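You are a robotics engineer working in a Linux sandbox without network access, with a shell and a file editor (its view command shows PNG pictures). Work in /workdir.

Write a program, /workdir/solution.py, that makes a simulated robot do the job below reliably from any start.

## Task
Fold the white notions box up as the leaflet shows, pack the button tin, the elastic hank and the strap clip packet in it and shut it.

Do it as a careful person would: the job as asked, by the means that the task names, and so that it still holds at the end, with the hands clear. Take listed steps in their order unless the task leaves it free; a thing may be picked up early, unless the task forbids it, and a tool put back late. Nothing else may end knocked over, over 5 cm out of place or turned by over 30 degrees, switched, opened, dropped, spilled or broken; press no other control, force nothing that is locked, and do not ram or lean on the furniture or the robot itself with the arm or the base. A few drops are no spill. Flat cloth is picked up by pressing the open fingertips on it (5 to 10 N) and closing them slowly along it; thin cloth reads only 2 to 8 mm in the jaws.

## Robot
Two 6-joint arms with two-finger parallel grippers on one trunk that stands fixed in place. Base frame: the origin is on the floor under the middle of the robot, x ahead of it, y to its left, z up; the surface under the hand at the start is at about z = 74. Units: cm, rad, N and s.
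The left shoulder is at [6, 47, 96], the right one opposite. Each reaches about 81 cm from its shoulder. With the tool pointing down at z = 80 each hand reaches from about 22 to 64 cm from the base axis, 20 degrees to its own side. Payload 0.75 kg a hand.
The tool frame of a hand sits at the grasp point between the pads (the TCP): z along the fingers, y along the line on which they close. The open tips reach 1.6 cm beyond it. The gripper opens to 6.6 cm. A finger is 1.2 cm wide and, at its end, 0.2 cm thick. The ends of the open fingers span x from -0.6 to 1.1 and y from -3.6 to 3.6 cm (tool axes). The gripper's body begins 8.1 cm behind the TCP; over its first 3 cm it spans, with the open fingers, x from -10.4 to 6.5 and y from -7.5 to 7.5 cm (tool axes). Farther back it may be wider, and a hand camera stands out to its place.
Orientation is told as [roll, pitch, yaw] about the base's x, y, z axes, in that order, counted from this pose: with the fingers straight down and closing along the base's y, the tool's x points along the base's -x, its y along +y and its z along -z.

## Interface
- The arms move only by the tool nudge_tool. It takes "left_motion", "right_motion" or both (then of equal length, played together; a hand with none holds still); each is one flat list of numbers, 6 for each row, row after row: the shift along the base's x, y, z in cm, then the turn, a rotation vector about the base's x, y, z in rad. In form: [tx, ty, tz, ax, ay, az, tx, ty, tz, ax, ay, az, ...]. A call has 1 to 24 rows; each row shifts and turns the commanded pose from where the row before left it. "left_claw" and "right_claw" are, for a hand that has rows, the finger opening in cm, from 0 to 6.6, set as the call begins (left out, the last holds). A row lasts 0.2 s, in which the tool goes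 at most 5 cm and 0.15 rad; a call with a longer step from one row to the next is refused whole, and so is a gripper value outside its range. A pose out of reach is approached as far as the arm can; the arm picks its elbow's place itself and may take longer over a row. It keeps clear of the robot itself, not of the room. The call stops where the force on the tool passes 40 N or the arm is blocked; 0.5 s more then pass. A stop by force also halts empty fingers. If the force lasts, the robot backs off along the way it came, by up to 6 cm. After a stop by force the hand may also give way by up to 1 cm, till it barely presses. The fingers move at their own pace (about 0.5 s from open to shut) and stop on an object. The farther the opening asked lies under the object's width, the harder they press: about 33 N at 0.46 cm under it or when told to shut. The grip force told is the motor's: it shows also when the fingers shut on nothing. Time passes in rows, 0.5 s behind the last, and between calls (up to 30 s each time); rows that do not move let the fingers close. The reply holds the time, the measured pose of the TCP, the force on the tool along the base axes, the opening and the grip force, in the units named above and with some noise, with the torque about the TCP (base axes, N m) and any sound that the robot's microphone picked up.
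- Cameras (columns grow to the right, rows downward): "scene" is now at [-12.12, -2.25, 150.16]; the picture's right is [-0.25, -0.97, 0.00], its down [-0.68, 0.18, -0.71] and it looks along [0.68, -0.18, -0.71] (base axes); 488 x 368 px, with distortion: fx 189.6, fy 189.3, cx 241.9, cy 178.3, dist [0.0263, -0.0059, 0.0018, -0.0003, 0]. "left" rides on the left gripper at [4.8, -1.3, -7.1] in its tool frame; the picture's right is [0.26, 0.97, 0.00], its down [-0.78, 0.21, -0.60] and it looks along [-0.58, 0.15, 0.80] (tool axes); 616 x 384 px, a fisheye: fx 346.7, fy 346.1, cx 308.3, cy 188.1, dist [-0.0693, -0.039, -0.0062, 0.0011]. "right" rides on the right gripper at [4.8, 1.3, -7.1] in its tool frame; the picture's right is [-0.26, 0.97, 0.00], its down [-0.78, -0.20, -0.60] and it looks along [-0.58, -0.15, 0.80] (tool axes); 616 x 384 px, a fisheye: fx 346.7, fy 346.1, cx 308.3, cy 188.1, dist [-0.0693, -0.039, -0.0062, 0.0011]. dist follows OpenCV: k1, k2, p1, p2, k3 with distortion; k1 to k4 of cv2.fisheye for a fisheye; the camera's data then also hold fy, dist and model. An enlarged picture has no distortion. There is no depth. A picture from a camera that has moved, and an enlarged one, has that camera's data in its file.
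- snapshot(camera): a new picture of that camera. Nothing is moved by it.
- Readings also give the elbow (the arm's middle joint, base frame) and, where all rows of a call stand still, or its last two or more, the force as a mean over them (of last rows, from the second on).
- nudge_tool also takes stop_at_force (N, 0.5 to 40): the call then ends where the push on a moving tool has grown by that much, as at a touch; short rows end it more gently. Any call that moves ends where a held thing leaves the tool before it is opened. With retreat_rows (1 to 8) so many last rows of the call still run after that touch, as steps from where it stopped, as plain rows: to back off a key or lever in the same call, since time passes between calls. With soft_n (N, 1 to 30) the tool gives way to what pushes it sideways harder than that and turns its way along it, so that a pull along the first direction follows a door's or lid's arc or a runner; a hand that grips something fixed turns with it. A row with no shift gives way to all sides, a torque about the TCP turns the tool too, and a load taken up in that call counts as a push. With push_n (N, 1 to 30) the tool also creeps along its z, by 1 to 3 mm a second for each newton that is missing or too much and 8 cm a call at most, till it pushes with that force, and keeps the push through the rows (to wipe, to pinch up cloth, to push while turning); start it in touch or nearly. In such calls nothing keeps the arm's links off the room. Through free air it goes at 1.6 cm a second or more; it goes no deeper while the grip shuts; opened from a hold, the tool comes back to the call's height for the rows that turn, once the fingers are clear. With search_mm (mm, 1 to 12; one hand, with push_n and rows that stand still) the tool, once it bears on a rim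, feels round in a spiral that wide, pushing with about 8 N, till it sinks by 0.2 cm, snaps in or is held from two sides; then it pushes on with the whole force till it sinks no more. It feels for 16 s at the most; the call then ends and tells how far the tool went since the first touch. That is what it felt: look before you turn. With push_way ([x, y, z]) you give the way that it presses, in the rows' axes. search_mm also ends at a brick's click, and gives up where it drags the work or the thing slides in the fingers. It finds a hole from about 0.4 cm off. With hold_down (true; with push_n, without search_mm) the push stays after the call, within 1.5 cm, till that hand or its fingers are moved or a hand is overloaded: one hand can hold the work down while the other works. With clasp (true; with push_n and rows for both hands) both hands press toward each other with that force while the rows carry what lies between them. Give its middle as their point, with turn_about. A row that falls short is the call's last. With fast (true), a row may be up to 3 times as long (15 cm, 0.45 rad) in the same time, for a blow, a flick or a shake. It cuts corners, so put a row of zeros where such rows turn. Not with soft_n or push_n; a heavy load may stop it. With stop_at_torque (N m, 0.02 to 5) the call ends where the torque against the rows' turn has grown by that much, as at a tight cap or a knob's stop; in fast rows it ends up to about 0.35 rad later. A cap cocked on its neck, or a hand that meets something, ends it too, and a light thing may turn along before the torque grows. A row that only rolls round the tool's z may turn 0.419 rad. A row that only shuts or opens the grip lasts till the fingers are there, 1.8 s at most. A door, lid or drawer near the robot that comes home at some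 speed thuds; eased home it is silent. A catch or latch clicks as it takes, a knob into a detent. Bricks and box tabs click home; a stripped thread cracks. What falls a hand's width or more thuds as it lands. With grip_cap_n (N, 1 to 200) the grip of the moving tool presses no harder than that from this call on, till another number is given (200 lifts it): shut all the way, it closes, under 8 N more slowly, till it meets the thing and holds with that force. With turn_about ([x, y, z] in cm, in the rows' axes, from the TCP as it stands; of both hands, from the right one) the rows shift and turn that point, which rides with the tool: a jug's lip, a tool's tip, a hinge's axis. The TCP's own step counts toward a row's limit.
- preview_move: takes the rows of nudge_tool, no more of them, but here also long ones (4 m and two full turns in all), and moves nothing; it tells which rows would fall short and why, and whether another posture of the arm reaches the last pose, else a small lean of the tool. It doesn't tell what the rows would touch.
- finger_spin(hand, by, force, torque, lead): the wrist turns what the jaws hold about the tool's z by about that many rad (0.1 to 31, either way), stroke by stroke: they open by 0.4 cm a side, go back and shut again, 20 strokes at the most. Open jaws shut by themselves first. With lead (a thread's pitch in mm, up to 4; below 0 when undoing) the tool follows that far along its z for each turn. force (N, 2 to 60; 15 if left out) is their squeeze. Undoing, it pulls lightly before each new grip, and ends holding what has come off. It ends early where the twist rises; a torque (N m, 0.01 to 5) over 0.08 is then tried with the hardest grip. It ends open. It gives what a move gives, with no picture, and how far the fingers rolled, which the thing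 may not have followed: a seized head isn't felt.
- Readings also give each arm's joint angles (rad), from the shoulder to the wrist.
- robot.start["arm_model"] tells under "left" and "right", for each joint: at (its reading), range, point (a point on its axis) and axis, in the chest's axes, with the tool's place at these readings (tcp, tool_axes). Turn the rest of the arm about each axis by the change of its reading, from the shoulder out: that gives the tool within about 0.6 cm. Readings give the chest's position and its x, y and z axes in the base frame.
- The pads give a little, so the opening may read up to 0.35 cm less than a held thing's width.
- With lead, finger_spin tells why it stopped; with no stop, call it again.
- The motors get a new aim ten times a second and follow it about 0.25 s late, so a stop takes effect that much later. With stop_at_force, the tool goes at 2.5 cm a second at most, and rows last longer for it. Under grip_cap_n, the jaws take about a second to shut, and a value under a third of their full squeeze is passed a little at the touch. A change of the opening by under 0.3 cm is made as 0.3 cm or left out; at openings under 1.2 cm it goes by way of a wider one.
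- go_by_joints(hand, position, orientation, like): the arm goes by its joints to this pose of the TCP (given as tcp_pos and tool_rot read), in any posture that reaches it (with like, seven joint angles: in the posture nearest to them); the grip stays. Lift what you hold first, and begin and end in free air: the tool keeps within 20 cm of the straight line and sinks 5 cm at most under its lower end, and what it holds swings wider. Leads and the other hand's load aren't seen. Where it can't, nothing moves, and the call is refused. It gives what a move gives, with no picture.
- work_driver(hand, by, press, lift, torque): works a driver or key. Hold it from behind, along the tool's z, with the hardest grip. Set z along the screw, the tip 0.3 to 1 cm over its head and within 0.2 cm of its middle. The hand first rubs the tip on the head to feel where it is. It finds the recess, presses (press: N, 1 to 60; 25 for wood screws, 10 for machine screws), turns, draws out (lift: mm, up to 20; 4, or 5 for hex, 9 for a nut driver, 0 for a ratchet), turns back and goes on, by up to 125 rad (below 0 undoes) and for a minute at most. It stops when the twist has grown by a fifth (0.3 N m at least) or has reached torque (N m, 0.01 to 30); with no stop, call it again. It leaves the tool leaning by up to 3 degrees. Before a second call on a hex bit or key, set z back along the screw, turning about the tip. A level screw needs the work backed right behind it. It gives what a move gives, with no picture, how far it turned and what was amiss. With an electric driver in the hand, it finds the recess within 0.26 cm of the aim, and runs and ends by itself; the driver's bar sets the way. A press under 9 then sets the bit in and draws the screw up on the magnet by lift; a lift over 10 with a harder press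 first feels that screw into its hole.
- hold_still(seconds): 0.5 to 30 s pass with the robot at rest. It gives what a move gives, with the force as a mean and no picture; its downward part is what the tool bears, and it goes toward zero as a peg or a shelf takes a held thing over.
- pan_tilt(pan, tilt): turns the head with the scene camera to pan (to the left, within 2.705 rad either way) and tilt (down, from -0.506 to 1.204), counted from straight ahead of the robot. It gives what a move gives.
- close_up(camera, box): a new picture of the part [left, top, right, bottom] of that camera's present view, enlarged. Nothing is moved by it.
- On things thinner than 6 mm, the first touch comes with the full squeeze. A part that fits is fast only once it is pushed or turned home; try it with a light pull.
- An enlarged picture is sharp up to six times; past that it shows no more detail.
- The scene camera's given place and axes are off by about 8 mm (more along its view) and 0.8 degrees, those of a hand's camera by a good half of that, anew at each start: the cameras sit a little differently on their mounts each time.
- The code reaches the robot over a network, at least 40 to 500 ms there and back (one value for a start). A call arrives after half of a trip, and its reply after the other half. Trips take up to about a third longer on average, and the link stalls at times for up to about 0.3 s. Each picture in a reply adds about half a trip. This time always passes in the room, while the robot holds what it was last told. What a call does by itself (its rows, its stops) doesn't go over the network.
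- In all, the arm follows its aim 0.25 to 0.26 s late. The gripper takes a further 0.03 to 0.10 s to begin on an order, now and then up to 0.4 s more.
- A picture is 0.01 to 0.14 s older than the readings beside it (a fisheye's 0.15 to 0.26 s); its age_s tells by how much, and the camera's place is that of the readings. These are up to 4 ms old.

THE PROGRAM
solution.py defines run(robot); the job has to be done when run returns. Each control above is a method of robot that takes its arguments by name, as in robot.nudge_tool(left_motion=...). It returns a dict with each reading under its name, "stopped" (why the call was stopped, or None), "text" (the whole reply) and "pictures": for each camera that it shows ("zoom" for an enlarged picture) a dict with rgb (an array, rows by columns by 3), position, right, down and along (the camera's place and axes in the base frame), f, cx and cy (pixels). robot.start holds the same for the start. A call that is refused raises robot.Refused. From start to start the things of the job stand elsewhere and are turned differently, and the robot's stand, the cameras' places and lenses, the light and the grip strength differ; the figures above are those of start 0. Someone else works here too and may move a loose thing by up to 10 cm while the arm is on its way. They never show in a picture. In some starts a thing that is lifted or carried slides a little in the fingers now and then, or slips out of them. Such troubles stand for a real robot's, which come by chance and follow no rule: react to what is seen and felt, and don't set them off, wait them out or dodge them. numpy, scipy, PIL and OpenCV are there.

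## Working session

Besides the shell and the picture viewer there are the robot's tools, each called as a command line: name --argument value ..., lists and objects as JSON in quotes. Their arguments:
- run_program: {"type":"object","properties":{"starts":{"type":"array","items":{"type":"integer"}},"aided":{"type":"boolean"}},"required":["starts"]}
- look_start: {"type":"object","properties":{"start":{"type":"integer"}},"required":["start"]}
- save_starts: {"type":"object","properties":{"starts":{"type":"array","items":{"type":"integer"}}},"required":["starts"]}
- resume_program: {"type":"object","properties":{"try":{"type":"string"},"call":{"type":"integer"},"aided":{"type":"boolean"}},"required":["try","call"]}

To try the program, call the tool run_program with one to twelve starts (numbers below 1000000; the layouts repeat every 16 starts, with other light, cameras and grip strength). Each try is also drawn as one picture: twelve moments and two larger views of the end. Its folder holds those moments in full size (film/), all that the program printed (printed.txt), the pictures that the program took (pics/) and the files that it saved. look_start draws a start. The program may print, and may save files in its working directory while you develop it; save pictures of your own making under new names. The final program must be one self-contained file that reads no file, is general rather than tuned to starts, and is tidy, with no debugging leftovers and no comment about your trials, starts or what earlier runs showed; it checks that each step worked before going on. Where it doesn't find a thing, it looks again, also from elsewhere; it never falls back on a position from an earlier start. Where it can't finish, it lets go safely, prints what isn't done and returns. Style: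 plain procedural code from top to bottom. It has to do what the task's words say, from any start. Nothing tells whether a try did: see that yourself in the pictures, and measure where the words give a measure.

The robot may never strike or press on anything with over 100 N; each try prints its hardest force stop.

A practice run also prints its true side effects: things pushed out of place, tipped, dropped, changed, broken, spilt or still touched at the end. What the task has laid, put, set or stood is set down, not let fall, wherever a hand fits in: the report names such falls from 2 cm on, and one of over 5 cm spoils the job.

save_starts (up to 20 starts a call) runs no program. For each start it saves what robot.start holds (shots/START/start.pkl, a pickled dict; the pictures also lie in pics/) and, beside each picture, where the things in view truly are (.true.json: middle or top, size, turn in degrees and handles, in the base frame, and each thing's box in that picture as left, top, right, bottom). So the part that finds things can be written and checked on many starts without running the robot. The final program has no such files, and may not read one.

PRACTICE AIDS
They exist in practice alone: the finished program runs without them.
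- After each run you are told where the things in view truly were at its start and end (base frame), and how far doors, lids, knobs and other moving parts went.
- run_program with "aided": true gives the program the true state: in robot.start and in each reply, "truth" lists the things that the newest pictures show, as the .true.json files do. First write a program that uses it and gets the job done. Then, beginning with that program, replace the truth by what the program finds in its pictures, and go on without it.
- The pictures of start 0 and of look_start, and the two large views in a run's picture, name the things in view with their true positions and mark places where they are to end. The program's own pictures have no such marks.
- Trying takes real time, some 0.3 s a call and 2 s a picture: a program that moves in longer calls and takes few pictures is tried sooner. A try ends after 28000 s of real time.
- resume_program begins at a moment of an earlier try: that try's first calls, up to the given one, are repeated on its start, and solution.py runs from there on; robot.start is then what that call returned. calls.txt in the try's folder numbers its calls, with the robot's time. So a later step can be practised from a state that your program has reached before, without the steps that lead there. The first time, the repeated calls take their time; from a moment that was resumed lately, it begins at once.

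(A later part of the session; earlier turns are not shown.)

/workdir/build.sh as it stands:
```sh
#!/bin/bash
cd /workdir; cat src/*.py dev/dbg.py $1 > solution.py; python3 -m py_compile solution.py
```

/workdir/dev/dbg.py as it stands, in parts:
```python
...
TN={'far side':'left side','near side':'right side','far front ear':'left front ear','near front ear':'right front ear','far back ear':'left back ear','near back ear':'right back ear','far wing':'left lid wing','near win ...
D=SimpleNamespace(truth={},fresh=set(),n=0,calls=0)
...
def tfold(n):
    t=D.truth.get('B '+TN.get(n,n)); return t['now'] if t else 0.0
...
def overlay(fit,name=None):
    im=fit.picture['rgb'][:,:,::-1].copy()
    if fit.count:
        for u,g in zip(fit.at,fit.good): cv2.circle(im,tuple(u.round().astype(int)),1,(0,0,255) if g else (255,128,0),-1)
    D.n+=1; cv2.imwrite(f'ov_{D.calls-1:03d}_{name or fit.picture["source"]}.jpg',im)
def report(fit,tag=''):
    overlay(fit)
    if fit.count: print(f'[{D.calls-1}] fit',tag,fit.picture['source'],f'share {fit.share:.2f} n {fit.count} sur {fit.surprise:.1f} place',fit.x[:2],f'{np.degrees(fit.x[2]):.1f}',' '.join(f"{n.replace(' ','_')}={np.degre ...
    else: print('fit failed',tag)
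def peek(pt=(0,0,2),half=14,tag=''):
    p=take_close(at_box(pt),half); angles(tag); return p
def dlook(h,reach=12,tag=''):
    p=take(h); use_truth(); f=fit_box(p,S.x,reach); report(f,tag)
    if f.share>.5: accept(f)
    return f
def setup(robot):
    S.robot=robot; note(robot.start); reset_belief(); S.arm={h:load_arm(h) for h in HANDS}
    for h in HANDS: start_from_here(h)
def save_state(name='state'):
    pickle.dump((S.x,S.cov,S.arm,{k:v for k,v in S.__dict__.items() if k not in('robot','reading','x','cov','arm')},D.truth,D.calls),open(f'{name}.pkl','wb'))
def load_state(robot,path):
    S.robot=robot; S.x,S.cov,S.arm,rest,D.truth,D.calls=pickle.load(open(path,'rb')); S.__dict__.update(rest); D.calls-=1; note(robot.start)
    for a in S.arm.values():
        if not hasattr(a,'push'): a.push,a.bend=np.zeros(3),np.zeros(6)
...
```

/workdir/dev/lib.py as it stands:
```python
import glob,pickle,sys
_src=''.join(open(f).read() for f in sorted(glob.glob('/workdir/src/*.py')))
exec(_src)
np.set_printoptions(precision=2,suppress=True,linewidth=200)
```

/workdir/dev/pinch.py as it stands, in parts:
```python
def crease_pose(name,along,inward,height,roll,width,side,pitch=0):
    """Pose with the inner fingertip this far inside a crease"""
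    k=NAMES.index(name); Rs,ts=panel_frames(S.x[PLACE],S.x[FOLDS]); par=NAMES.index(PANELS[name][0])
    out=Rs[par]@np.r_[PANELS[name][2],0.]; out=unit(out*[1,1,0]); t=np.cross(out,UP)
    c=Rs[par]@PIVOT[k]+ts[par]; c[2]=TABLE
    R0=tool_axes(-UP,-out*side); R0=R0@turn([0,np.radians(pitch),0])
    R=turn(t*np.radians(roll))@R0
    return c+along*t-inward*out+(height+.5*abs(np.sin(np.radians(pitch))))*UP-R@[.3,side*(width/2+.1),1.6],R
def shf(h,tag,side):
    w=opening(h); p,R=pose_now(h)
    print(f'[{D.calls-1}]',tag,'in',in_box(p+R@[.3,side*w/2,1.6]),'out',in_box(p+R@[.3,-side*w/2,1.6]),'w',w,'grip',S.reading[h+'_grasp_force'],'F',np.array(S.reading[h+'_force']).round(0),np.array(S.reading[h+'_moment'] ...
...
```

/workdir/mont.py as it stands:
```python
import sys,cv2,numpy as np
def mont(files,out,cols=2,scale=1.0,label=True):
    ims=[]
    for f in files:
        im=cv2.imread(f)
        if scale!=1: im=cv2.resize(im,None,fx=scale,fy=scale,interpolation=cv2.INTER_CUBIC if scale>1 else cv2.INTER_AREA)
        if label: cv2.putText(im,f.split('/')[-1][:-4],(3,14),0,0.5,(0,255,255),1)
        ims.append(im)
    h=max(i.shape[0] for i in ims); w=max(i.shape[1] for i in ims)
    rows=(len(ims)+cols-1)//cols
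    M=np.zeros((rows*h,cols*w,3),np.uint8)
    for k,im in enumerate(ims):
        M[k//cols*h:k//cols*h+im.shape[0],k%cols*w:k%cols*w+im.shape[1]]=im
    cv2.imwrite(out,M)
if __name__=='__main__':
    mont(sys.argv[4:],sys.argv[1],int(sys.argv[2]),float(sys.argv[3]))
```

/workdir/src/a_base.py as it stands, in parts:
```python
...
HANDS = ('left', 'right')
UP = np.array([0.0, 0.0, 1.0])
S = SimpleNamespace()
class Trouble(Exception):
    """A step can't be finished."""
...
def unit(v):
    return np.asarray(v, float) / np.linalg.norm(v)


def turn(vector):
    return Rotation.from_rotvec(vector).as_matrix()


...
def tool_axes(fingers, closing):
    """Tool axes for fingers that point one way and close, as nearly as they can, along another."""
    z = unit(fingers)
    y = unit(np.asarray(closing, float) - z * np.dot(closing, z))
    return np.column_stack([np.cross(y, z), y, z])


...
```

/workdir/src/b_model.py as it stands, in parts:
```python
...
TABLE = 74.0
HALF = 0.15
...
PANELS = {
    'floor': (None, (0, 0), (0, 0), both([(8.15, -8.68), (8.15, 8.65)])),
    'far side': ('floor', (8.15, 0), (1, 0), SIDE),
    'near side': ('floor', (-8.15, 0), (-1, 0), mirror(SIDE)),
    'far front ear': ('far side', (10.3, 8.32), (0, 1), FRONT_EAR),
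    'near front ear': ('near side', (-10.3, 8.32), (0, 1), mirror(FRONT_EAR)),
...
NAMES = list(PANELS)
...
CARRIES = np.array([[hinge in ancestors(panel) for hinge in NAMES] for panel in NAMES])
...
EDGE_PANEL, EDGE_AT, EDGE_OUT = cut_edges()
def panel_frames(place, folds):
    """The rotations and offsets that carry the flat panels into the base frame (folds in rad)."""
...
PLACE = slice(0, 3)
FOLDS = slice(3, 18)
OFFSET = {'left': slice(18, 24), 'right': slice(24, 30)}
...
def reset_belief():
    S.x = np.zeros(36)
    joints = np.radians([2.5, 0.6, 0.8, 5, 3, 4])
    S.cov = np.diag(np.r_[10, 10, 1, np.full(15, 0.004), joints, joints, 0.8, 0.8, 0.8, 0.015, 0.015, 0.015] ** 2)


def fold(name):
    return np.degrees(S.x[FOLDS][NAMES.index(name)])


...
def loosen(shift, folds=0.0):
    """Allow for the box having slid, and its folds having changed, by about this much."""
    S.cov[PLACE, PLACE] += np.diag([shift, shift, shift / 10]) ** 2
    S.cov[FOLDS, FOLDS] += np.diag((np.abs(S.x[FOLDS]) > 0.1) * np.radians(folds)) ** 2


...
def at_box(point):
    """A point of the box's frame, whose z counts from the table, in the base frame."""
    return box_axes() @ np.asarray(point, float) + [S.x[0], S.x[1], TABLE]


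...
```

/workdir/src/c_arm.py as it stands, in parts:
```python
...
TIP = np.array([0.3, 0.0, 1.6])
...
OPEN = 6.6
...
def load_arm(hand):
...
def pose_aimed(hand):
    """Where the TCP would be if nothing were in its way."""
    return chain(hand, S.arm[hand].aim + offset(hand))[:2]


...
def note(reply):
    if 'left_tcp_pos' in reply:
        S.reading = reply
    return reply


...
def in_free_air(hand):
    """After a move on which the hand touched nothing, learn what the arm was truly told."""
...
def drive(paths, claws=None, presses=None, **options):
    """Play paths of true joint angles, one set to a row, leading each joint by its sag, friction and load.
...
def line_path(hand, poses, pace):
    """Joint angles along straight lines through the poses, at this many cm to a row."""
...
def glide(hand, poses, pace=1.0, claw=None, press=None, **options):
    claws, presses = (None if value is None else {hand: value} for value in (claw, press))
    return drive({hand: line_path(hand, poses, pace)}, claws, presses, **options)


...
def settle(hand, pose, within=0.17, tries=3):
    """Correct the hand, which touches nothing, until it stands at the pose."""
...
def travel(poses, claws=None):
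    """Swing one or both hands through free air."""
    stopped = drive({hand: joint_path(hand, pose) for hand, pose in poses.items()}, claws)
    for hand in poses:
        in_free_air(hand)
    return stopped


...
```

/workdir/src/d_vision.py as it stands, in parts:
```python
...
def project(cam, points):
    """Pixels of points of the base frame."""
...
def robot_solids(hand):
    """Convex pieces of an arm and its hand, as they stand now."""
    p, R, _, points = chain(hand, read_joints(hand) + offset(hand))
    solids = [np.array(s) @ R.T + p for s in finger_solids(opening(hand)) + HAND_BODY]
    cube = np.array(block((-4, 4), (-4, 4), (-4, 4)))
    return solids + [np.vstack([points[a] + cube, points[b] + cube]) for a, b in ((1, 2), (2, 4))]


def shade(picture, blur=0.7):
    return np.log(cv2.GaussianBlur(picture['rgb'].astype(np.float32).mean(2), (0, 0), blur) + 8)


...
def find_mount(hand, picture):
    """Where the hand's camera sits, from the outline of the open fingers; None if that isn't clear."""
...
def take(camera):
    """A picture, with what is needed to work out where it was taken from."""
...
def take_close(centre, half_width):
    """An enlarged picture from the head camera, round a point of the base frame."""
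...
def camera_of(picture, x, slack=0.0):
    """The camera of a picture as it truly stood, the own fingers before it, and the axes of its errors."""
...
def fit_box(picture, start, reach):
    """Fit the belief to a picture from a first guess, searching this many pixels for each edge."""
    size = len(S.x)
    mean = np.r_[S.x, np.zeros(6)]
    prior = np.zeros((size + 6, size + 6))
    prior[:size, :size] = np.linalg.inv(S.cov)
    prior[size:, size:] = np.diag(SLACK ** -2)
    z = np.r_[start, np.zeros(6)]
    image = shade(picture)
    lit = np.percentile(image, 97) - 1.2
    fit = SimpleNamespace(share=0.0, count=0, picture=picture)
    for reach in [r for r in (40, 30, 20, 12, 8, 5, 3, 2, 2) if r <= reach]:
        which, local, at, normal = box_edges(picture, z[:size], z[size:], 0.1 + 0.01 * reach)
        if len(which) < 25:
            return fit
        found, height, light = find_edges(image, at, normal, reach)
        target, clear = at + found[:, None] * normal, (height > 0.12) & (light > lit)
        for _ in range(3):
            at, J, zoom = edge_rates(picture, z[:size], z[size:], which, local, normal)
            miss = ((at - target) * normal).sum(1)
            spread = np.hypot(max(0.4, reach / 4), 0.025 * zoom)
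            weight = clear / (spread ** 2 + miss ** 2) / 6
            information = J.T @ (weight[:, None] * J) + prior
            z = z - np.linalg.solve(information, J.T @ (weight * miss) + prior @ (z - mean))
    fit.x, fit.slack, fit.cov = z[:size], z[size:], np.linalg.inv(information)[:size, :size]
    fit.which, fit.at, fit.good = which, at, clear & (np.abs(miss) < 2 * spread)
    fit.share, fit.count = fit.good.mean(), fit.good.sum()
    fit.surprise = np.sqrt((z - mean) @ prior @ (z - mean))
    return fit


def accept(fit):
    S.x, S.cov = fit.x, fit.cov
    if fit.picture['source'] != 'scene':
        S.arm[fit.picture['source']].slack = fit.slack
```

```bash
cd /workdir; cat $(ls -d runs/*|tail -1)/printed.txt | cut -c1-220
```

```text
[[ 0.04  1.   -0.02]
 [ 0.93 -0.04 -0.37]
 [-0.37  0.   -0.93]]
[46] fit  left share 0.89 n 230 sur 2.3 place [43.23  8.  ] -1.9 near_side=41
   STOP stopped in row 2 (left hand): the held thing left the tool; the commanded pose is now the measured one
   STOP stopped in row 2 (left hand): the held thing left the tool; the commanded pose is now the measured one
[52] shut in [-8.19  5.01  0.39] out [-8.39  5.01  0.39] w 0.2 grip 28.2 F [-1. -0. 11.] [ 0.32 -0.44  0.08]
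[53] 30 in [-8.04  5.    0.23] out [-8.23  5.    0.34] w 0.22 grip 27.5 F [-8.  3. 11.] [ 0.27 -0.65  0.07]
[54]  near_side=115 | box [42.8, 7.6, 74.1] 179.0 0
[55] 38 in [-8.05  4.97  0.17] out [-8.23  4.97  0.31] w 0.23 grip 28.3 F [-8.  4. 11.] [ 0.24 -0.72  0.1 ]
[56]  near_side=122 | box [42.8, 7.6, 74.2] 179.0 0
[57] 44 in [-8.02  4.95  0.15] out [-8.18  4.95  0.31] w 0.22 grip 28.0 F [-8.  3. 10.] [ 0.33 -0.62  0.01]
[58]  near_side=128 | box [42.8, 7.6, 74.2] 179.0 0
[59] 48 in [-8.02  4.98  0.12] out [-8.17  4.98  0.28] w 0.22 grip 27.8 F [-7.  2.  9.] [ 0.3  -0.53 -0.14]
[60]  near_side=132 | box [42.8, 7.6, 74.2] 178.0 0
[62] free in [-6.22  5.22  0.45] out [-12.8    5.22   0.47] w 6.58 grip 0.0 F [ 8. -6. -5.] [ 0.06  0.12 -0.23]
[63]  near_side=71 | box [43.4, 7.5, 74.1] 177.0 0
[65] fit  left share 0.98 n 173 sur 1.3 place [43.71  7.68] -2.9 near_side=71
[71] shut in [-8.05  5.06  0.49] out [-8.24  5.06  0.49] w 0.19 grip 27.9 F [-2.  1. 16.] [ 0.27 -0.38  0.06]
[73]  near_side=128 | box [43.3, 7.4, 74.1] 178.0 0
held 15 107.8
[76] free in [-6.01  5.2   0.51] out [-12.58   5.18   0.53] w 6.57 grip 0.4 F [ 8. -6. -6.] [ 0.1   0.14 -0.18]
[77]  near_side=75 | box [43.9, 7.2, 74.2] 176.0 0
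[79] fit  left share 0.92 n 187 sur 1.4 place [44.36  7.33] -4.3 near_side=76
[85] shut in [-7.98  5.07  0.42] out [-8.17  5.07  0.42] w 0.19 grip 28.4 F [-0.  0. 13.] [-0.17 -0.2   0.14]
[87]  near_side=128 | box [44.0, 7.0, 74.1] 176.0 0
held 30 153.3
[91] free in [-6.17  5.18  0.48] out [-12.74   5.2    0.51] w 6.57 grip 0.0 F [ 8. -4. -5.] [ 0.01  0.13 -0.21]
[92]  near_side=75 | box [44.7, 6.7, 74.1] 175.0 0
[94] fit  left share 0.90 n 186 sur 1.6 place [45.21  6.89] -5.7 near_side=76
[100] shut in [-8.05  5.11  0.48] out [-8.24  5.11  0.48] w 0.19 grip 28.0 F [ 1. -1. 13.] [ 0.2  -0.02 -0.11]
[102]  near_side=128 | box [44.7, 6.7, 74.1] 175.0 0
held 60 229.8
[108] free in [-6.07  5.22  0.51] out [-12.67   5.21   0.51] w 6.6 grip 0.0 F [ 8. -6. -5.] [ 0.08  0.09 -0.18]
[109]  near_side=76 | box [44.9, 6.6, 74.2] 175.0 0
[111] fit  left share 0.97 n 173 sur 0.7 place [45.27  6.77] -5.4 near_side=76
[117] shut in [-8.06  5.09  0.45] out [-8.25  5.08  0.45] w 0.19 grip 27.9 F [-1.  0. 13.] [ 0.13 -0.36  0.07]
[119]  near_side=129 | box [44.8, 6.4, 74.1] 176.0 0
held 120 368.0
[129] free in [-6.13  5.22  0.46] out [-12.69   5.21   0.46] w 6.56 grip 0.2 F [ 9. -4. -6.] [ 0.08  0.16 -0.19]
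[130]  near_side=77 | box [45.1, 6.4, 74.1] 175.0 0
```

```bash
cd /workdir; r=runs/026_start10; ls $r $r/pics | head -70; python3 mont.py tmp/m.png 2 1.0 $r/pics/*zoom.png > /dev/null; ls $r/pics/*left.png
```

```text
runs/026_start10:
calls.txt
film
film.png
ov_046_left.jpg
ov_065_left.jpg
ov_079_left.jpg
ov_094_left.jpg
ov_111_left.jpg
pics
printed.txt
solution.py

runs/026_start10/pics:
057_left.json
057_left.png
059_left.json
059_left.png
069_zoom.json
069_zoom.png
071_zoom.json
071_zoom.png
073_zoom.json
073_zoom.png
075_zoom.json
075_zoom.png
079_zoom.json
079_zoom.png
081_left.json
081_left.png
091_zoom.json
091_zoom.png
096_zoom.json
096_zoom.png
098_left.json
098_left.png
108_zoom.json
108_zoom.png
115_zoom.json
115_zoom.png
117_left.json
117_left.png
126_zoom.json
126_zoom.png
137_zoom.json
137_zoom.png
139_left.json
139_left.png
148_zoom.json
148_zoom.png
165_zoom.json
165_zoom.png
runs/026_start10/pics/057_left.png
runs/026_start10/pics/059_left.png
runs/026_start10/pics/081_left.png
runs/026_start10/pics/098_left.png
runs/026_start10/pics/117_left.png
runs/026_start10/pics/139_left.png
```

```bash
cd /workdir; r=runs/026_start10; python3 mont.py tmp/m.png 2 1.0 $r/pics/075_zoom.png $r/pics/165_zoom.png $r/ov_046_left.jpg $r/ov_111_left.jpg; cat $r/calls.txt | tail -5
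```

```text
126 352.4 s hold_still
127 368.0 s hold_still
128 370.2 s nudge_tool
129 371.7 s nudge_tool
130 371.8 s close_up
```

View /workdir/tmp/m.png

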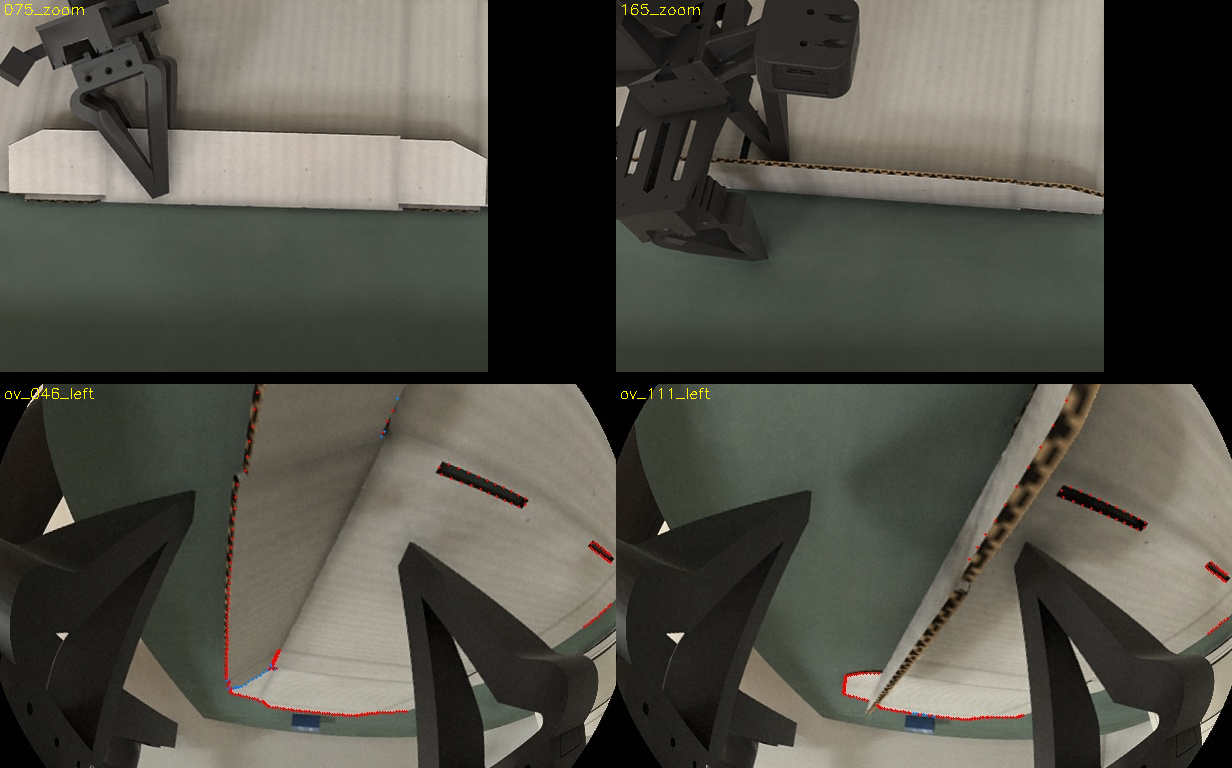

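```bash
cd /workdir; cat dev/pinch.py > dev/e14.py; cat >> dev/e14.py <<'E'
def edge_at(L,th):
    th=np.radians(th); return np.array([L*np.cos(th)+.15*np.sin(th),.15+L*np.sin(th)-.15*np.cos(th)])
def gap_for(L,a,roll,th):
    r,t=np.radians([roll,th]); A=np.array([-a-.1*np.cos(r),.3+.1*np.sin(r)]); A=np.array([-a+.1*np.cos(r),.3+.1*np.sin(r)]); way=np.array([np.cos(r),np.sin(r)])
    if th<85+roll:
        n=np.array([np.cos(r-.087),np.sin(r-.087)]); return (edge_at(L,th)-A)@n/(way@n)
    m=np.array([np.sin(t),-np.cos(t)]); return (.15-(A-[0,.15])@m)/(way@m)
def run(robot):
    load_state(robot,'/workdir/runs/025_start10/state.pkl')
    h='left'; name='near side'; side=1; along=5; pitch=-15; L=4.2
    pk=lambda: peek((-8,0,1),14)
    P=lambda a,z,roll,w: crease_pose(name,along,a,z,roll,w,side,pitch)
    for goal in (140,150,160):
        glide(h,[P(2,1.5,0,6.6)],1,6.6); loosen(1.5); dlook(h,40)
        th0=fold(name); a=min(3.5,6.1-edge_at(L,th0)[0]); print('a',a)
        glide(h,[P(a,1.5,0,6.6)],1); in_free_air(h); settle(h,P(a,1.5,0,6.6))
        glide(h,[P(a,.3,0,6.6)],.6,press=4)
        for t in (0,.2,.4,.6,.8,1):
            th=th0+t*(goal-th0); roll=min(33,(th-th0)*.6); w=gap_for(L,a,roll,th)
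            glide(h,[P(a,.3,roll,w)]*2,2,w-.3*(t>0),press=12,grip_cap_n=200); shf(h,f'{th:.0f} {roll:.0f} {w:.2f}',side); pk()
        note(robot.hold_still(seconds=15)); pk()
        glide(h,[P(a,.5,25,4),P(a,.8,10,6.6),P(a,1.5,0,6.6)],2,6.6,press=0); shf(h,'free',side); pk()
E
./build.sh dev/e14.py
```

```text
(no output)
```

resume_program --try "025_start10" --call 44 --aided true

```text
start 10: the program crashed; ended at 131 s after 52 calls; force stops 0; side effects: notions box is still touched; notions box right side is still touched; picture: runs/027_start10/film.png
truly, at the start (base frame, cm): white notions box middle [40.4, 8.5, 74.1], turned 180.0 degrees; button tin middle [33.7, 36.0, 75.0], turned -88.0 degrees; white notions box inside top [40.4, 8.3, 74.3], turned 180.0 degrees; elastic hank middle [44.0, 38.2, 74.9], turned -96.0 degrees; strap clip packet middle [42.7, -33.1, 75.0], turned -77.0 degrees; white notions box inner wall middle [40.4, 24.2, 74.1], turned to 0.0 degrees (shut 90.0, open 0.0); white notions box wall top middle [40.4, 21.8, 74.1], turned to -0.0 degrees (shut 90.0, open 0.0); white notions box front wall middle [40.4, 19.3, 74.1], turned to -0.0 degrees (shut 90.0, open 0.0); white notions box right front ear middle [30.1, 19.5, 74.1], turned to -0.0 degrees (shut 90.0, open 0.0); white notions box left front ear middle [50.7, 19.5, 74.1], turned to -0.0 degrees (shut 90.0, open 0.0); white notions box right back ear middle [30.1, -2.3, 74.1], turned to 0.0 degrees (shut 90.0, open 0.0); white notions box right side middle [30.1, 8.5, 74.1], turned to 0.0 degrees (shut 90.0, open 0.0); white notions box right lid wing middle [31.0, -12.9, 74.1], turned to 0.0 degrees (shut 90.0, open 0.0); white notions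 box back wall middle [40.4, -2.4, 74.1], turned to -0.0 degrees (shut 90.0, open 0.0); white notions box lid middle [40.4, -12.7, 74.1], turned to 0.0 degrees (shut 90.0, open 0.0); white notions box left side middle [50.7, 8.4, 74.1], turned to 0.0 degrees (shut 90.0, open 0.0)
truly, at the end (base frame, cm): white notions box middle [47.6, 5.7, 74.1], turned 175.0 degrees; button tin middle [33.7, 36.0, 75.0], turned -88.0 degrees; white notions box inside top [47.5, 5.5, 74.3], turned 175.0 degrees; elastic hank middle [44.0, 38.2, 74.9], turned -96.0 degrees; strap clip packet middle [42.7, -33.1, 75.0], turned -77.0 degrees; white notions box right side middle [40.5, 6.3, 76.0], turned to 119.8 degrees (shut 90.0, open 0.0); white notions box right front ear middle [41.4, 17.3, 76.0], turned to 0.1 degrees (shut 90.0, open 0.0); white notions box front wall middle [48.5, 16.5, 74.2], turned to 0.2 degrees (shut 90.0, open 0.0); white notions box wall top middle [48.7, 18.9, 74.2], turned to -0.0 degrees (shut 90.0, open 0.0); white notions box inner wall middle [48.9, 21.4, 74.2], turned to -0.0 degrees (shut 90.0, open 0.0); white notions box right back ear middle [39.6, -4.5, 76.0], turned to 0.0 degrees (shut 90.0, open 0.0); white notions box left side middle [57.8, 4.8, 74.2], turned to 0.3 degrees (shut 90.0, open 0.0); white notions box left front ear middle [58.7, 15.8, 74.2], turned to 0.3 degrees (shut 90.0, open 0.0); white notions box back wall middle [46.7, -5.1, 74.1], turned to 0.0 degrees (shut 90.0, open 0.0); white notions box right lid wing middle [36.5, -14.9, 74.2], turned to 0.3 degrees (shut 90.0, open 0.0); white notions box left back ear middle [56.9, -5.9, 74.2], turned to 0.3 degrees (shut 90.0, open 0.0)
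truly, parts that move: white notions box inner wall turns from 90 (shut) to 0 (open) degrees: 0 at the start, 0 to 0 on the way, -0 at the end; white notions box wall top turns from 90 (shut) to 0 (open) degrees: -0 at the start, -0 to -0 on the way, -0 at the end; white notions box front wall turns from 90 (shut) to 0 (open) degrees: -0 at the start, -0 to 1 on the way, 0.2 at the end; white notions box right front ear turns from 90 (shut) to 0 (open) degrees: -0 at the start, -0 to 0.1 on the way, 0.1 at the end; white notions box left front ear turns from 90 (shut) to 0 (open) degrees: -0 at the start, -0 to 0.4 on the way, 0.3 at the end; white notions box right back ear turns from 90 (shut) to 0 (open) degrees: 0 at the start, 0 to 0 on the way, 0 at the end; white notions box right side turns from 90 (shut) to 0 (open) degrees: 0 at the start, 0 to 122.2 on the way, 119.8 at the end; white notions box right lid wing turns from 90 (shut) to 0 (open) degrees: 0 at the start, 0 to 0.3 on the way, 0.3 at the end
 0
[73] 94 22 4.35 in [-5.21  5.13  0.32] out [-8.83  5.13  1.85] w 3.93 grip 0.0 F [-13.   9.  16.] [ 0.18 -0.53  0.05]
[74]  near_side=94 | box [45.4, 6.6, 74.1] 177.0 0
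[75] 113 33 3.48 in [-5.26  5.08  0.31] out [-7.87  5.06  2.03] w 3.12 grip 0.0 F [-15.   9.  16.] [ 0.12 -0.37  0.11]
[76]  near_side=110 | box [45.5, 6.6, 74.1] 177.0 0
[77] 131 33 2.61 in [-5.31  5.    0.31] out [-7.15  5.    1.53] w 2.2 grip 0.1 F [-16.  10.  16.] [-0.04 -0.14  0.16]
[78]  near_side=115 | box [46.0, 6.4, 74.1] 176.0 0
[79] 150 33 1.89 in [-5.44  4.98  0.3 ] out [-6.75  4.98  1.18] w 1.58 grip 0.1 F [-16.  10.  18.] [ 0.2  -0.17  0.07]
[80]  near_side=122 | box [46.2, 6.3, 74.1] 176.0 0
[82]  near_side=122 | box [46.3, 6.3, 74.1] 176.0 0
[83] free in [-4.76  4.96  1.73] out [-11.34   4.93   1.76] w 6.58 grip 0.1 F [ 8. -7. -6.] [ 0.01  0.17 -0.02]
[84]  near_side=72 | box [47.7, 5.8, 74.2] 175.0 0
[86] fit  left share 0.81 n 177 sur 1.6 place [47.89  6.03] -5.8 near_side=71
a 3.5
[89] 71 0 4.61 in [-5.25  4.98  0.31] out [-9.8   5.01  0.35] w 4.55 grip 0.0 F [-5.  3. 19.] [ 0.05 -0.45  0.17]
[90]  near_side=70 | box [47.5, 5.7, 74.1] 175.0 0
[91] 88 11 4.06 in [-5.33  5.01  0.3 ] out [-8.89  5.04  1.01] w 3.63 grip 0.1 F [-12.   9.  18.] [ 0.2  -0.57  0.01]
[92]  near_side=88 | box [47.4, 5.7, 74.1] 175.0 0
[93] 106 21 3.38 in [-5.32  4.99  0.29] out [-8.13  5.01  1.42] w 3.02 grip 0.2 F [-13.   8.  16.] [ 0.09 -0.36  0.05]
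[94]  near_side=104 | box [47.5, 5.7, 74.1] 175.0 0
[95] 124 32 2.86 in [-5.21  4.86  0.51] out [-7.3   4.86  1.83] w 2.48 grip 0.1 F [-18.  10.  13.] [ 0.2  -0.35  0.1 ]
[96]  near_side=120 | box [47.6, 5.7, 74.1] 175.0 0
Traceback (most recent call last):
  File "solution.py", line 807, in run
    glide(h,[P(a,.3,roll,w)]*2,2,w-.3*(t>0),press=12,grip_cap_n=200); shf(h,f'{th:.0f} {roll:.0f} {w:.2f}',side); pk()
    ~~~~~^^^^^^^^^^^^^^^^^^^^^^^^^^^^^^^^^^^^^^^^^^^^^^^^^^^^^^^^^^^
  File "solution.py", line 400, in glide
    return drive({hand: line_path(hand, poses, pace)}, claws, presses, **options)
                        ~~~~~~~~~^^^^^^^^^^^^^^^^^^^
  File "solution.py", line 392, in line_path
    raise Trouble(f'the {hand} hand does not reach {np.round(p_next, 1)}')
<run_path>.Trouble: the left hand does not reach [43.7 11.6 76.4]
```

```bash
cd /workdir; cat $(ls -d runs/*|tail -1)/printed.txt | cut -c1-170 | head -32
```

```text
[46] fit  left share 0.93 n 249 sur 2.1 place [43.23  7.92] -2.3 near_side=42
a 2.8586067163793647
[49] 42 0 5.78 in [-5.73  5.17  0.3 ] out [-11.43   5.24   0.31] w 5.7 grip 0.1 F [-2.  1. 19.] [ 0.12 -0.32  0.13]
[50]  near_side=42 | box [42.9, 7.6, 74.1] 178.0 0
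[51] 61 12 5.31 in [-5.83  5.18  0.26] out [-10.65   5.25   1.29] w 4.93 grip 0.0 F [-9.  7. 15.] [ 0.12 -0.65  0.03]
[52]  near_side=63 front_wall=1 | box [42.8, 7.6, 74.1] 179.0 0
[53] 81 24 4.66 in [-5.93  5.18  0.24] out [-9.82  5.21  1.97] w 4.26 grip 0.2 F [-11.   8.  14.] [ 0.15 -0.54  0.04]
[54]  near_side=81 front_wall=1 | box [42.8, 7.5, 74.1] 179.0 0
[55] 101 33 3.77 in [-6.07  5.03  0.22] out [-8.86  5.04  2.06] w 3.35 grip 0.1 F [-12.   6.  14.] [ 0.2  -0.41  0.  ]
[56]  near_side=89 | box [43.6, 7.3, 74.1] 178.0 0
[57] 120 33 2.44 in [-6.15  4.92  0.23] out [-7.83  4.94  1.34] w 2.01 grip 0.3 F [-13.   8.  15.] [ 0.02 -0.23  0.11]
[58]  near_side=93 | box [44.6, 7.1, 74.1] 177.0 0
[59] 140 33 1.86 in [-6.13  4.91  0.23] out [-7.36  4.92  1.05] w 1.48 grip 0.0 F [-13.   8.  15.] [-0.09 -0.24  0.13]
[60]  near_side=101 | box [44.6, 7.1, 74.1] 177.0 0
[62]  near_side=101 | box [44.7, 7.0, 74.1] 177.0 0
[63] free in [-5.28  4.96  1.67] out [-11.86   4.94   1.7 ] w 6.58 grip 0.0 F [ 8. -6. -6.] [-0.02  0.17 -0.05]
[64]  near_side=59 | box [45.8, 6.6, 74.2] 176.0 0
[66] fit  left share 0.99 n 180 sur 1.9 place [45.8   6.82] -4.3 near_side=56
a 3.5
[69] 56 0 5.56 in [-5.18  5.22  0.35] out [-10.64   5.27   0.38] w 5.46 grip 0.1 F [-0.  1. 18.] [ 0.17 -0.34  0.09]
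[70]  near_side=56 | box [45.4, 6.7, 74.1] 176.0 0
[71] 75 11 5.04 in [-5.22  5.2   0.33] out [-9.78  5.23  1.28] w 4.65 grip 0.0 F [-12.   9.  18.] [ 0.2  -0.7   0.06]
[72]  near_side=76 | box [45.3, 6.7, 74.1] 177.0 0
[73] 94 22 4.35 in [-5.21  5.13  0.32] out [-8.83  5.13  1.85] w 3.93 grip 0.0 F [-13.   9.  16.] [ 0.18 -0.53  0.05]
[74]  near_side=94 | box [45.4, 6.6, 74.1] 177.0 0
[75] 113 33 3.48 in [-5.26  5.08  0.31] out [-7.87  5.06  2.03] w 3.12 grip 0.0 F [-15.   9.  16.] [ 0.12 -0.37  0.11]
[76]  near_side=110 | box [45.5, 6.6, 74.1] 177.0 0
[77] 131 33 2.61 in [-5.31  5.    0.31] out [-7.15  5.    1.53] w 2.2 grip 0.1 F [-16.  10.  16.] [-0.04 -0.14  0.16]
[78]  near_side=115 | box [46.0, 6.4, 74.1] 176.0 0
[79] 150 33 1.89 in [-5.44  4.98  0.3 ] out [-6.75  4.98  1.18] w 1.58 grip 0.1 F [-16.  10.  18.] [ 0.2  -0.17  0.07]
[80]  near_side=122 | box [46.2, 6.3, 74.1] 176.0 0
[82]  near_side=122 | box [46.3, 6.3, 74.1] 176.0 0
```

look_start --start 11

```text
time_s: 0.0
left_tcp_pos: [41.49, 30.02, 97.29]
left_tool_rot: [0.005, 0.014, -0.002]
left_force: [-0.4, -0.1, -0.2]
left_moment: [-0.01, 0.01, 0.0]
left_grip_width: 6.6
left_grasp_force: 0.1
left_joint angles: [0.447, 0.159, 0.0, 1.663, 0.002, 1.337, 0.443]
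left_elbow: [15.59, 42.42, 124.7]
right_tcp_pos: [28.79, -1.37, 103.94]
right_tool_rot: [-0.016, 0.009, 0.005]
right_force: [0.9, -1.2, 0.0]
right_moment: [0.02, -0.07, -0.02]
right_grip_width: 6.6
right_grasp_force: 0.0
right_joint angles: [1.107, 0.614, 0.0, 0.728, 0.002, 1.819, 1.101]
right_elbow: [15.9, -27.2, 117.11]
chest position: [0.01, 0.01, 96.0]
chest axes: [[1.0, 0.0004, 0.0], [-0.0004, 1.0, 0.0], [0.0, 0.0, 1.0]]
head pan, tilt: [0.162, 0.838]
pictures: runs/028_start11/pics/000_scene.png, runs/028_start11/pics/000_right.png, runs/028_start11/pics/000_left.png
```

```bash
cd /workdir; python3 mont.py tmp/m.png 2 1.2 shots/11/pics/000_scene.png shots/11/pics/000_right.png shots/11/pics/000_left.png shots/1/pics/000_scene.png; python3 - <<'E'
import json,glob
names=set()
for f in glob.glob('/workdir/shots/*/pics/*.true.json'):
    for t in json.load(open(f))['things']:
        if 'notions box' not in t['name'] and t['name'] not in names: names.add(t['name']); print(f[-35:],t)
E
```

```text
ir/shots/3/pics/000_scene.true.json {'name': 'button tin', 'centre': [38.3, 35.1, 75.0], 'size': [5.0, 5.0, 2.1], 'yaw': -108.0, 'tilt': 0, 'foot_top_z': [74.0, 76.1], 'box': [135, 208, 151, 222]}
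ir/shots/3/pics/000_scene.true.json {'name': 'elastic hank', 'centre': [54.1, 42.6, 74.9], 'size': [7.8, 4.0, 1.8], 'yaw': -77.0, 'tilt': 0, 'foot_top_z': [74.0, 75.8], 'box': [123, 178, 144, 190]}
ir/shots/3/pics/000_scene.true.json {'name': 'strap clip packet', 'centre': [46.3, -27.5, 75.0], 'size': [6.2, 4.2, 2.0], 'yaw': -84.0, 'tilt': 0, 'foot_top_z': [74.0, 76.0], 'box': [296, 185, 314, 198]}
r/shots/11/pics/000_scene.true.json {'name': 'box leaflet', 'centre': [63.2, 9.0, 87.3], 'size': [42.0, 19.3, 26.5], 'yaw': -86.0, 'tilt': 0, 'foot_top_z': [74.0, 100.5], 'box': [204, 112, 299, 186]}
ir/shots/0/pics/000_scene.true.json {'name': 'blue sample shorts', 'centre': [60.0, 49.3, 77.1], 'corners': [[46.4, 45.5, 75.4], [67.2, 40.8, 80.7], [71.2, 51.8, 74.5], [57.2, 59.8, 74.9]], 'top_z': 84.2, 'own_corners': [[55.8, 45.3, 74.1], [68.5, 48.1, 74.2], [65.0, 53.0, 74.1], [51.4, 54.0, 74.1]], 'lies_open': 0.23, 'neck': [60.3, 60.1, 74.4], 'box': [75, 176, 123, 224]}
```

View /workdir/tmp/m.png

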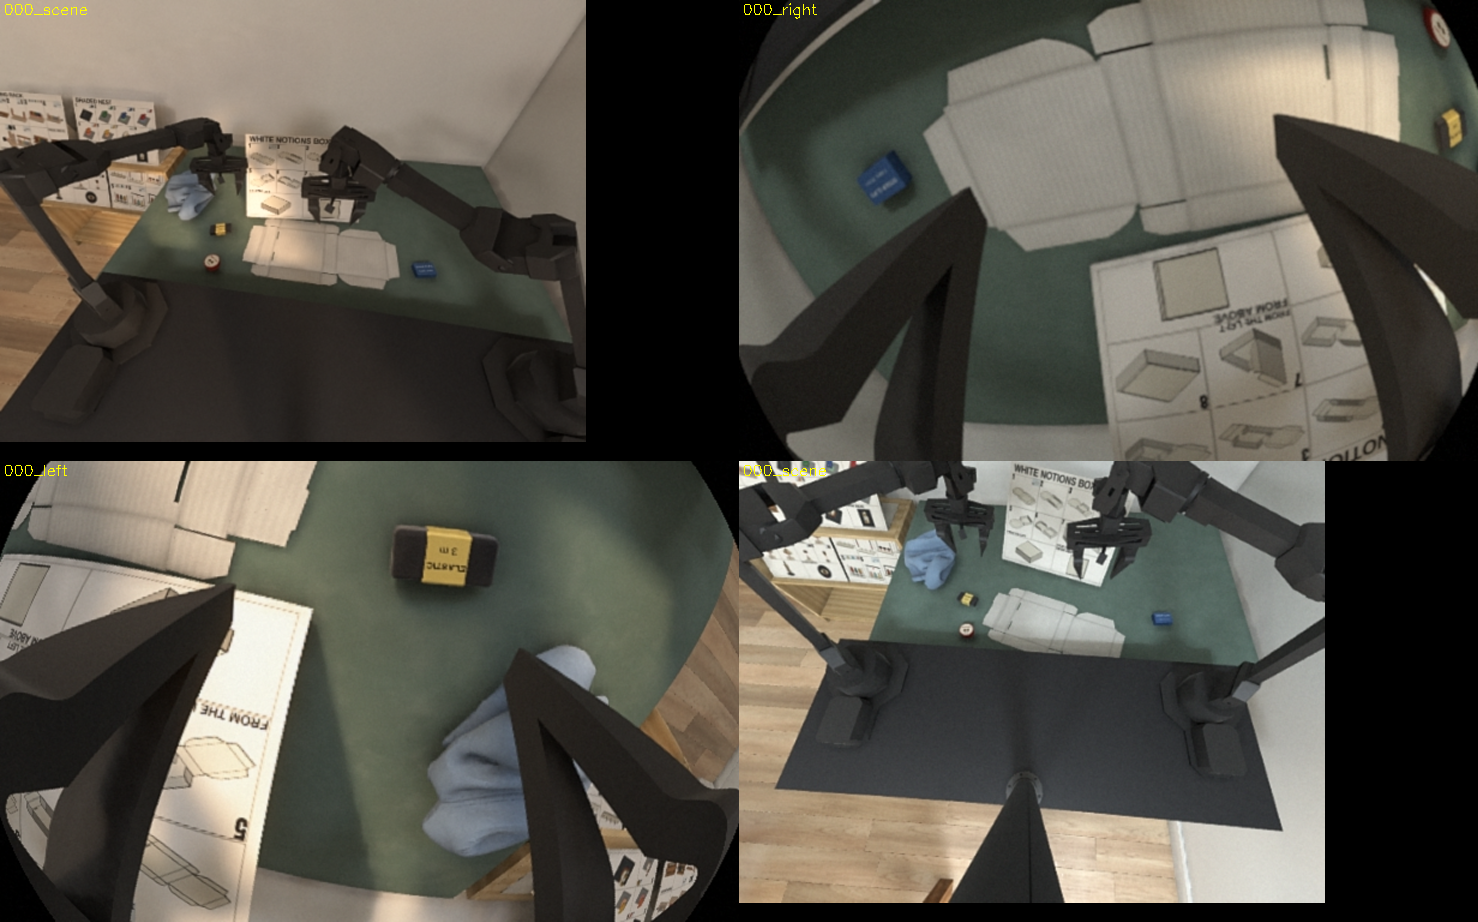

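```bash
cd /workdir; cat >> src/d_vision.py <<'E'
GRID = 0.5
GRID_CORNER = np.array([5.0, -65.0])
GRID_SHAPE = (150, 260)


def from_above(cam, image, level):
    """An image resampled on a grid at this height: rows run along x, columns along y."""
    cells = np.indices(GRID_SHAPE).reshape(2, -1).T * GRID + GRID_CORNER
    pixels = project(cam, np.column_stack([cells, np.full(len(cells), level)])).astype(np.float32)
    return cv2.remap(image, pixels.reshape(*GRID_SHAPE, 2), None, cv2.INTER_LINEAR)


def cover(shapes, eye, level):
    """The cells of the grid that these outlines cover for the eye."""
    mask = np.zeros(GRID_SHAPE, np.uint8)
    for points in shapes:
        flat = eye[:2] + (points - eye)[:, :2] * ((level - eye[2]) / (points[:, 2:] - eye[2]))
        cells = ((flat - GRID_CORNER) / GRID)[:, ::-1]
        cv2.fillConvexPoly(mask, cv2.convexHull((cells * 16).astype(np.int32)), 1, shift=4)
    return mask


def box_outlines(place):
    Rs, ts = panel_frames(place, S.x[FOLDS])
    return [np.array(PANELS[name][3]) @ Rs[k][:, :2].T + ts[k] for k, name in enumerate(NAMES)]


def search_box(picture, swing, within):
    """The place at which the box's outline matches a picture of the head camera best."""
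    cam, level = camera_of(picture, S.x)[0], TABLE + 2 * HALF
    image = from_above(cam, shade(picture), level)
    dark, light = np.percentile(image[50:100, 70:190], [25, 85])
    image = np.clip((image - (dark + light) / 2) / (light - dark), -0.35, 0.35)
    image[cover(picture['solids'], cam['position'], level) > 0] = 0
    spectrum = np.fft.rfft2(image)
    shifts = np.stack(np.meshgrid(*[np.fft.fftfreq(n, 1 / n) * GRID for n in GRID_SHAPE], indexing='ij'), -1)
    best = (-np.inf, None)
    for yaw in S.x[2] + np.radians(np.arange(-swing, swing + 1, 2.0)):
        mask = cover(box_outlines(np.r_[S.x[:2], yaw]), cam['position'], level).astype(np.float32)
        rim = mask - cv2.GaussianBlur(mask, (0, 0), 3)
        score = np.fft.irfft2(spectrum * np.conj(np.fft.rfft2(rim)), GRID_SHAPE)
        score[np.linalg.norm(shifts, axis=2) > within] = -np.inf
        if score.max() > best[0]:
            best = (score.max(), np.r_[S.x[:2] + shifts.reshape(-1, 2)[score.argmax()], yaw])
    return best[1]
E
cat > dev/t_search.py <<'E'
exec(open('/workdir/dev/lib.py').read())
import time
true=np.load('/workdir/dev/boxposes.npy')
for i in range(16):
    st=pickle.load(open(f'/workdir/shots/{i}/start.pkl','rb'))
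    S.robot=SimpleNamespace(start=st); S.reading=st; reset_belief(); S.arm={h:load_arm(h) for h in HANDS}
    p=dict(st['pictures']['scene'],source='scene',solids=[s for h in HANDS for s in robot_solids(h)])
    S.x[PLACE]=42,3,0; t=time.time()
    g=search_box(p,60,25); print(i,g-true[i],round(time.time()-t,2))
E
python3 dev/t_search.py
```

```text
0 [ 3.14 -0.21  0.01] 0.12
1 [ 0.82  1.11 -0.02] 0.11
2 [ 0.41  0.05 -0.02] 0.11
3 [-0.19 -0.38  0.01] 0.11
4 [-0.8   0.19  0.02] 0.12
5 [ 1.68 -1.39  0.01] 0.12
6 [ 1.31 -0.21 -0.  ] 0.11
7 [0.25 1.1  0.01] 0.11
8 [0.13 0.85 0.  ] 0.11
9 [ 0.99 -1.31 -0.02] 0.11
10 [-1.9   0.03  0.  ] 0.11
11 [-0.85 -0.76 -0.01] 0.11
12 [1.67 0.88 0.01] 0.11
13 [0.69 1.37 0.03] 0.11
14 [ 1.    0.54 -0.02] 0.11
15 [-0.27  0.91  0.02] 0.11
```

```bash
cd /workdir; python3 - <<'E'
s=open('src/d_vision.py').read()
s=s.replace("fit = SimpleNamespace(share=0.0, count=0, picture=picture)","fit = SimpleNamespace(share=0.0, count=0, score=-np.inf, picture=picture)")
s=s.replace("""    fit.surprise = np.sqrt((z - mean) @ prior @ (z - mean))
    return fit
""","""    fit.surprise = np.sqrt((z - mean) @ prior @ (z - mean))
    fit.score = fit.count - (~fit.good).sum() - fit.surprise ** 2
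    return fit


def shows(fit, name):
    \"\"\"Whether a fit rests on enough edge points of a panel and of those that hang on it.\"\"\"
    good = fit.good[CARRIES[EDGE_PANEL[fit.which], NAMES.index(name)]]
    return good.sum() >= 6 and good.mean() > 0.6


def best_fit(picture, names=(), tries=14):
    \"\"\"The best of several fits, which start from guesses strewn as widely as the belief allows.\"\"\"
    strew = np.linalg.cholesky(S.cov) @ np.random.default_rng(0).standard_normal((len(S.x), tries))
    best = None
    for n in range(tries):
        fit = fit_box(picture, S.x + strew[:, n] * (n > 0), 30)
        if best is None or fit.score > best.score:
            best = fit
        if best.share > 0.88 and best.surprise < 4 and all(shows(best, name) for name in names):
            break
    return best
""")
s+='''

def find_box(names=(), swing=30, within=14):
    """Find the box with the head camera, wherever near its last place it now lies."""
    S.x[PLACE] = search_box(take('scene'), swing, within)
    loosen(2.0)
    fit = best_fit(take_close(at_box([0, -7, 0]), 32), names)
    if fit.share < 0.6 or fit.count < 60:
        return False
    accept(fit)
    return True


def look(camera, *names):
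    """Bring the belief up to date from a new picture; tells whether the box and these folds were seen."""
    picture = take(camera) if camera in HANDS else take_close(*camera)
    fit = best_fit(picture, names)
    if fit.share < 0.78:
        before = S.x.copy(), S.cov.copy()
        again = best_fit(picture, names) if find_box(names) else fit
        if again.score > fit.score:
            fit = again
        else:
            S.x, S.cov = before
    if fit.share < 0.6 or fit.count < 40:
        return False
    accept(fit)
    return all(shows(fit, name) for name in names)
'''
open('src/d_vision.py','w').write(s)
E
cat > src/e_start.py <<'E'
# ---------------------------------------------------------------- getting about

SIGN = {'left': 1, 'right': -1}
SHOULDER = {hand: np.array([6.0, 47.0 * SIGN[hand], 96.0]) for hand in HANDS}
WORK_PLACE = np.array([38.0, 3.5, 0.0])


def leaning(hand, point, lean):
    """Tool axes that lean by this many degrees towards the hand's shoulder, with the camera on that side."""
    away = unit((point - SHOULDER[hand]) * [1, 1, 0])
    return tool_axes(away * np.sin(np.radians(lean)) - UP * np.cos(np.radians(lean)), np.cross(UP, away))


def tip_pose(point, R):
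    return point - R @ TIP, R


def raised(pose, by):
    return pose[0] + by * UP, pose[1]


def rise(hand, height):
    """Go straight up until the fingertips are this high over the table."""
    pose = pose_aimed(hand)
    missing = TABLE + height - (pose[0] + pose[1] @ TIP)[2]
    if missing > 0.3:
        glide(hand, [raised(pose, missing)], 2.0, press=0)
        in_free_air(hand)


def go(hand, pose, claw=None, height=9.0):
    """Swing the hand to a pose in free air by way of this height, over whatever stands between."""
    rise(hand, height)
    missing = max(0.0, TABLE + height - (pose[0] + pose[1] @ TIP)[2])
    stopped = travel({hand: raised(pose, missing)}, None if claw is None else {hand: claw})
    if missing and not stopped:
        stopped = glide(hand, [pose], 2.0)
        in_free_air(hand)
    if stopped:
        raise Trouble(f'the {hand} hand was stopped on its way')


def park(*hands):
    for hand in hands:
        rise(hand, 9.0)
    travel({hand: (np.array([28.0, 36.0 * SIGN[hand], 100.0]), tool_axes(-UP, [0, 1, 0])) for hand in hands})


# ---------------------------------------------------------------- getting ready

def get_ready():
    """Find the blank, and learn from looks at it where each hand truly is."""
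    travel({hand: (np.array([28.0, 36.0 * SIGN[hand], 100.0]), tool_axes(-UP, [0, 1, 0])) for hand in HANDS},
           dict.fromkeys(HANDS, OPEN))
    for pan in (0.0, 0.25, -0.25):
        note(S.robot.pan_tilt(pan=pan, tilt=0.9))
        S.x[PLACE] = 42.0, 3.0, 0.0
        if find_box(swing=70, within=25):
            break
    else:
        raise Trouble('the flat box is not to be seen')
    for hand in HANDS:
        s, seen = SIGN[hand], 0
        for point, fingers, closing in (([36, 8 * s, 94], [0.15, -0.25 * s, -1], [s, 0.6, 0]),
                                        ([36, 4 * s, 84], [0.2, -0.35 * s, -1], [s, 0.6, 0]),
                                        ([33, 6 * s, 82], [0.05, -0.1 * s, -1], [0, 1, 0]),
                                        ([40, 4 * s, 82], [0.3, -0.5 * s, -1], [s, -0.4, 0])):
            travel({hand: tip_pose(np.array(point, float), tool_axes(fingers, closing))})
            if S.arm[hand].mount is None:
                S.arm[hand].mount = find_mount(hand, take(hand))
            seen += S.arm[hand].mount is not None and look(hand)
        if seen < 2:
            raise Trouble(f'the {hand} hand does not see the box')
        park(hand)


def slide_blank(goal):
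    """Press a fingertip of each hand on the flat blank and slide it to where both reach all of it."""
    spots = {'left': np.array([0.0, 6.0, 2 * HALF]), 'right': np.array([0.0, -20.0, 2 * HALF])}
    for _ in range(4):
        if np.linalg.norm(S.x[:2] - goal[:2]) < 1.2 and abs(S.x[2] - goal[2]) < 0.06:
            return
        axes = {hand: leaning(hand, at_box(spots[hand]), 28) for hand in HANDS}
        travel({hand: tip_pose(at_box(spots[hand]) + 5 * UP, axes[hand]) for hand in HANDS}, dict.fromkeys(HANDS, 0.5))
        start = S.x[PLACE].copy()
        loosen(0.2)
        if not look((at_box([0, -7, 0]), 32)) or np.linalg.norm(S.x[:2] - start[:2]) > 1.5:
            continue

        def over(hand, place, height):
            return tip_pose(turn(UP * place[2]) @ spots[hand] + [*place[:2], TABLE + height], axes[hand])

        start = S.x[PLACE].copy()
        drive({hand: line_path(hand, [over(hand, start, 0.25)], 1.0) for hand in HANDS})
        steps = int(max(np.linalg.norm(goal[:2] - start[:2]), 20 * abs(goal[2] - start[2])) / 0.7) + 1
        places = [start] * 3 + list(np.linspace(start, goal, steps + 1)) + [goal] * 2
        drive({hand: line_path(hand, [over(hand, place, 0.25) for place in places], 3.0) for hand in HANDS},
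              presses=dict.fromkeys(HANDS, 7.0))
        drive({hand: line_path(hand, [over(hand, goal, 0.25)] * 3 + [over(hand, goal, 5)], 2.0) for hand in HANDS},
              presses=dict.fromkeys(HANDS, 0.0))
        for hand in HANDS:
            in_free_air(hand)
        S.x[PLACE] = goal
        loosen(2.0)
        look((at_box([0, -7, 0]), 32))
    raise Trouble('the flat box does not slide into reach')
E
python3 - <<'E'
s=open('/workdir/dev/dbg.py').read()
s+='''
_accept=accept
def accept(fit):
    _accept(fit); report(fit)
    if 'B' in D.truth:
        print('      truth',D.truth['B']['centre'][:2],D.truth['B']['yaw']-180,' '.join(f"{n.replace(' ','_')}={tfold(n):.0f}{'' if 'B '+TN.get(n,n) in D.fresh else '?'}" for n in NAMES[1:] if abs(tfold(n))>1.5))
_best_fit=best_fit
def best_fit(picture,names=(),tries=14):
    t=time.process_time(); x=(S.x.copy(),S.cov.copy()); f=_best_fit(picture,names,tries)
    ok=f.count and all(shows(f,n) for n in names)
    if f.share<.78 or not ok:
        print(f'[{D.calls-1}] POOR FIT {picture["source"]} share {f.share:.2f} n {f.count} shows {ok} t {time.process_time()-t:.1f}'); overlay(f,'poor')
    pickle.dump((picture,x,S.arm,names,{n:tfold(n) for n in NAMES[1:]},D.truth.get('B')),open(f'fit_{D.calls-1:03d}.pkl','wb'))
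    return f
'''
open('/workdir/dev/dbg.py','w').write(s)
E
cat > dev/e15.py <<'E'
def run(robot):
    setup(robot)
    get_ready()
    for h in HANDS: print(h,np.degrees(S.x[OFFSET[h]]))
    slide_blank(WORK_PLACE)
    park(*HANDS)
    save_state(); print('saved at',D.calls-1)
E
./build.sh dev/e15.py
```

```text
(no output)
```

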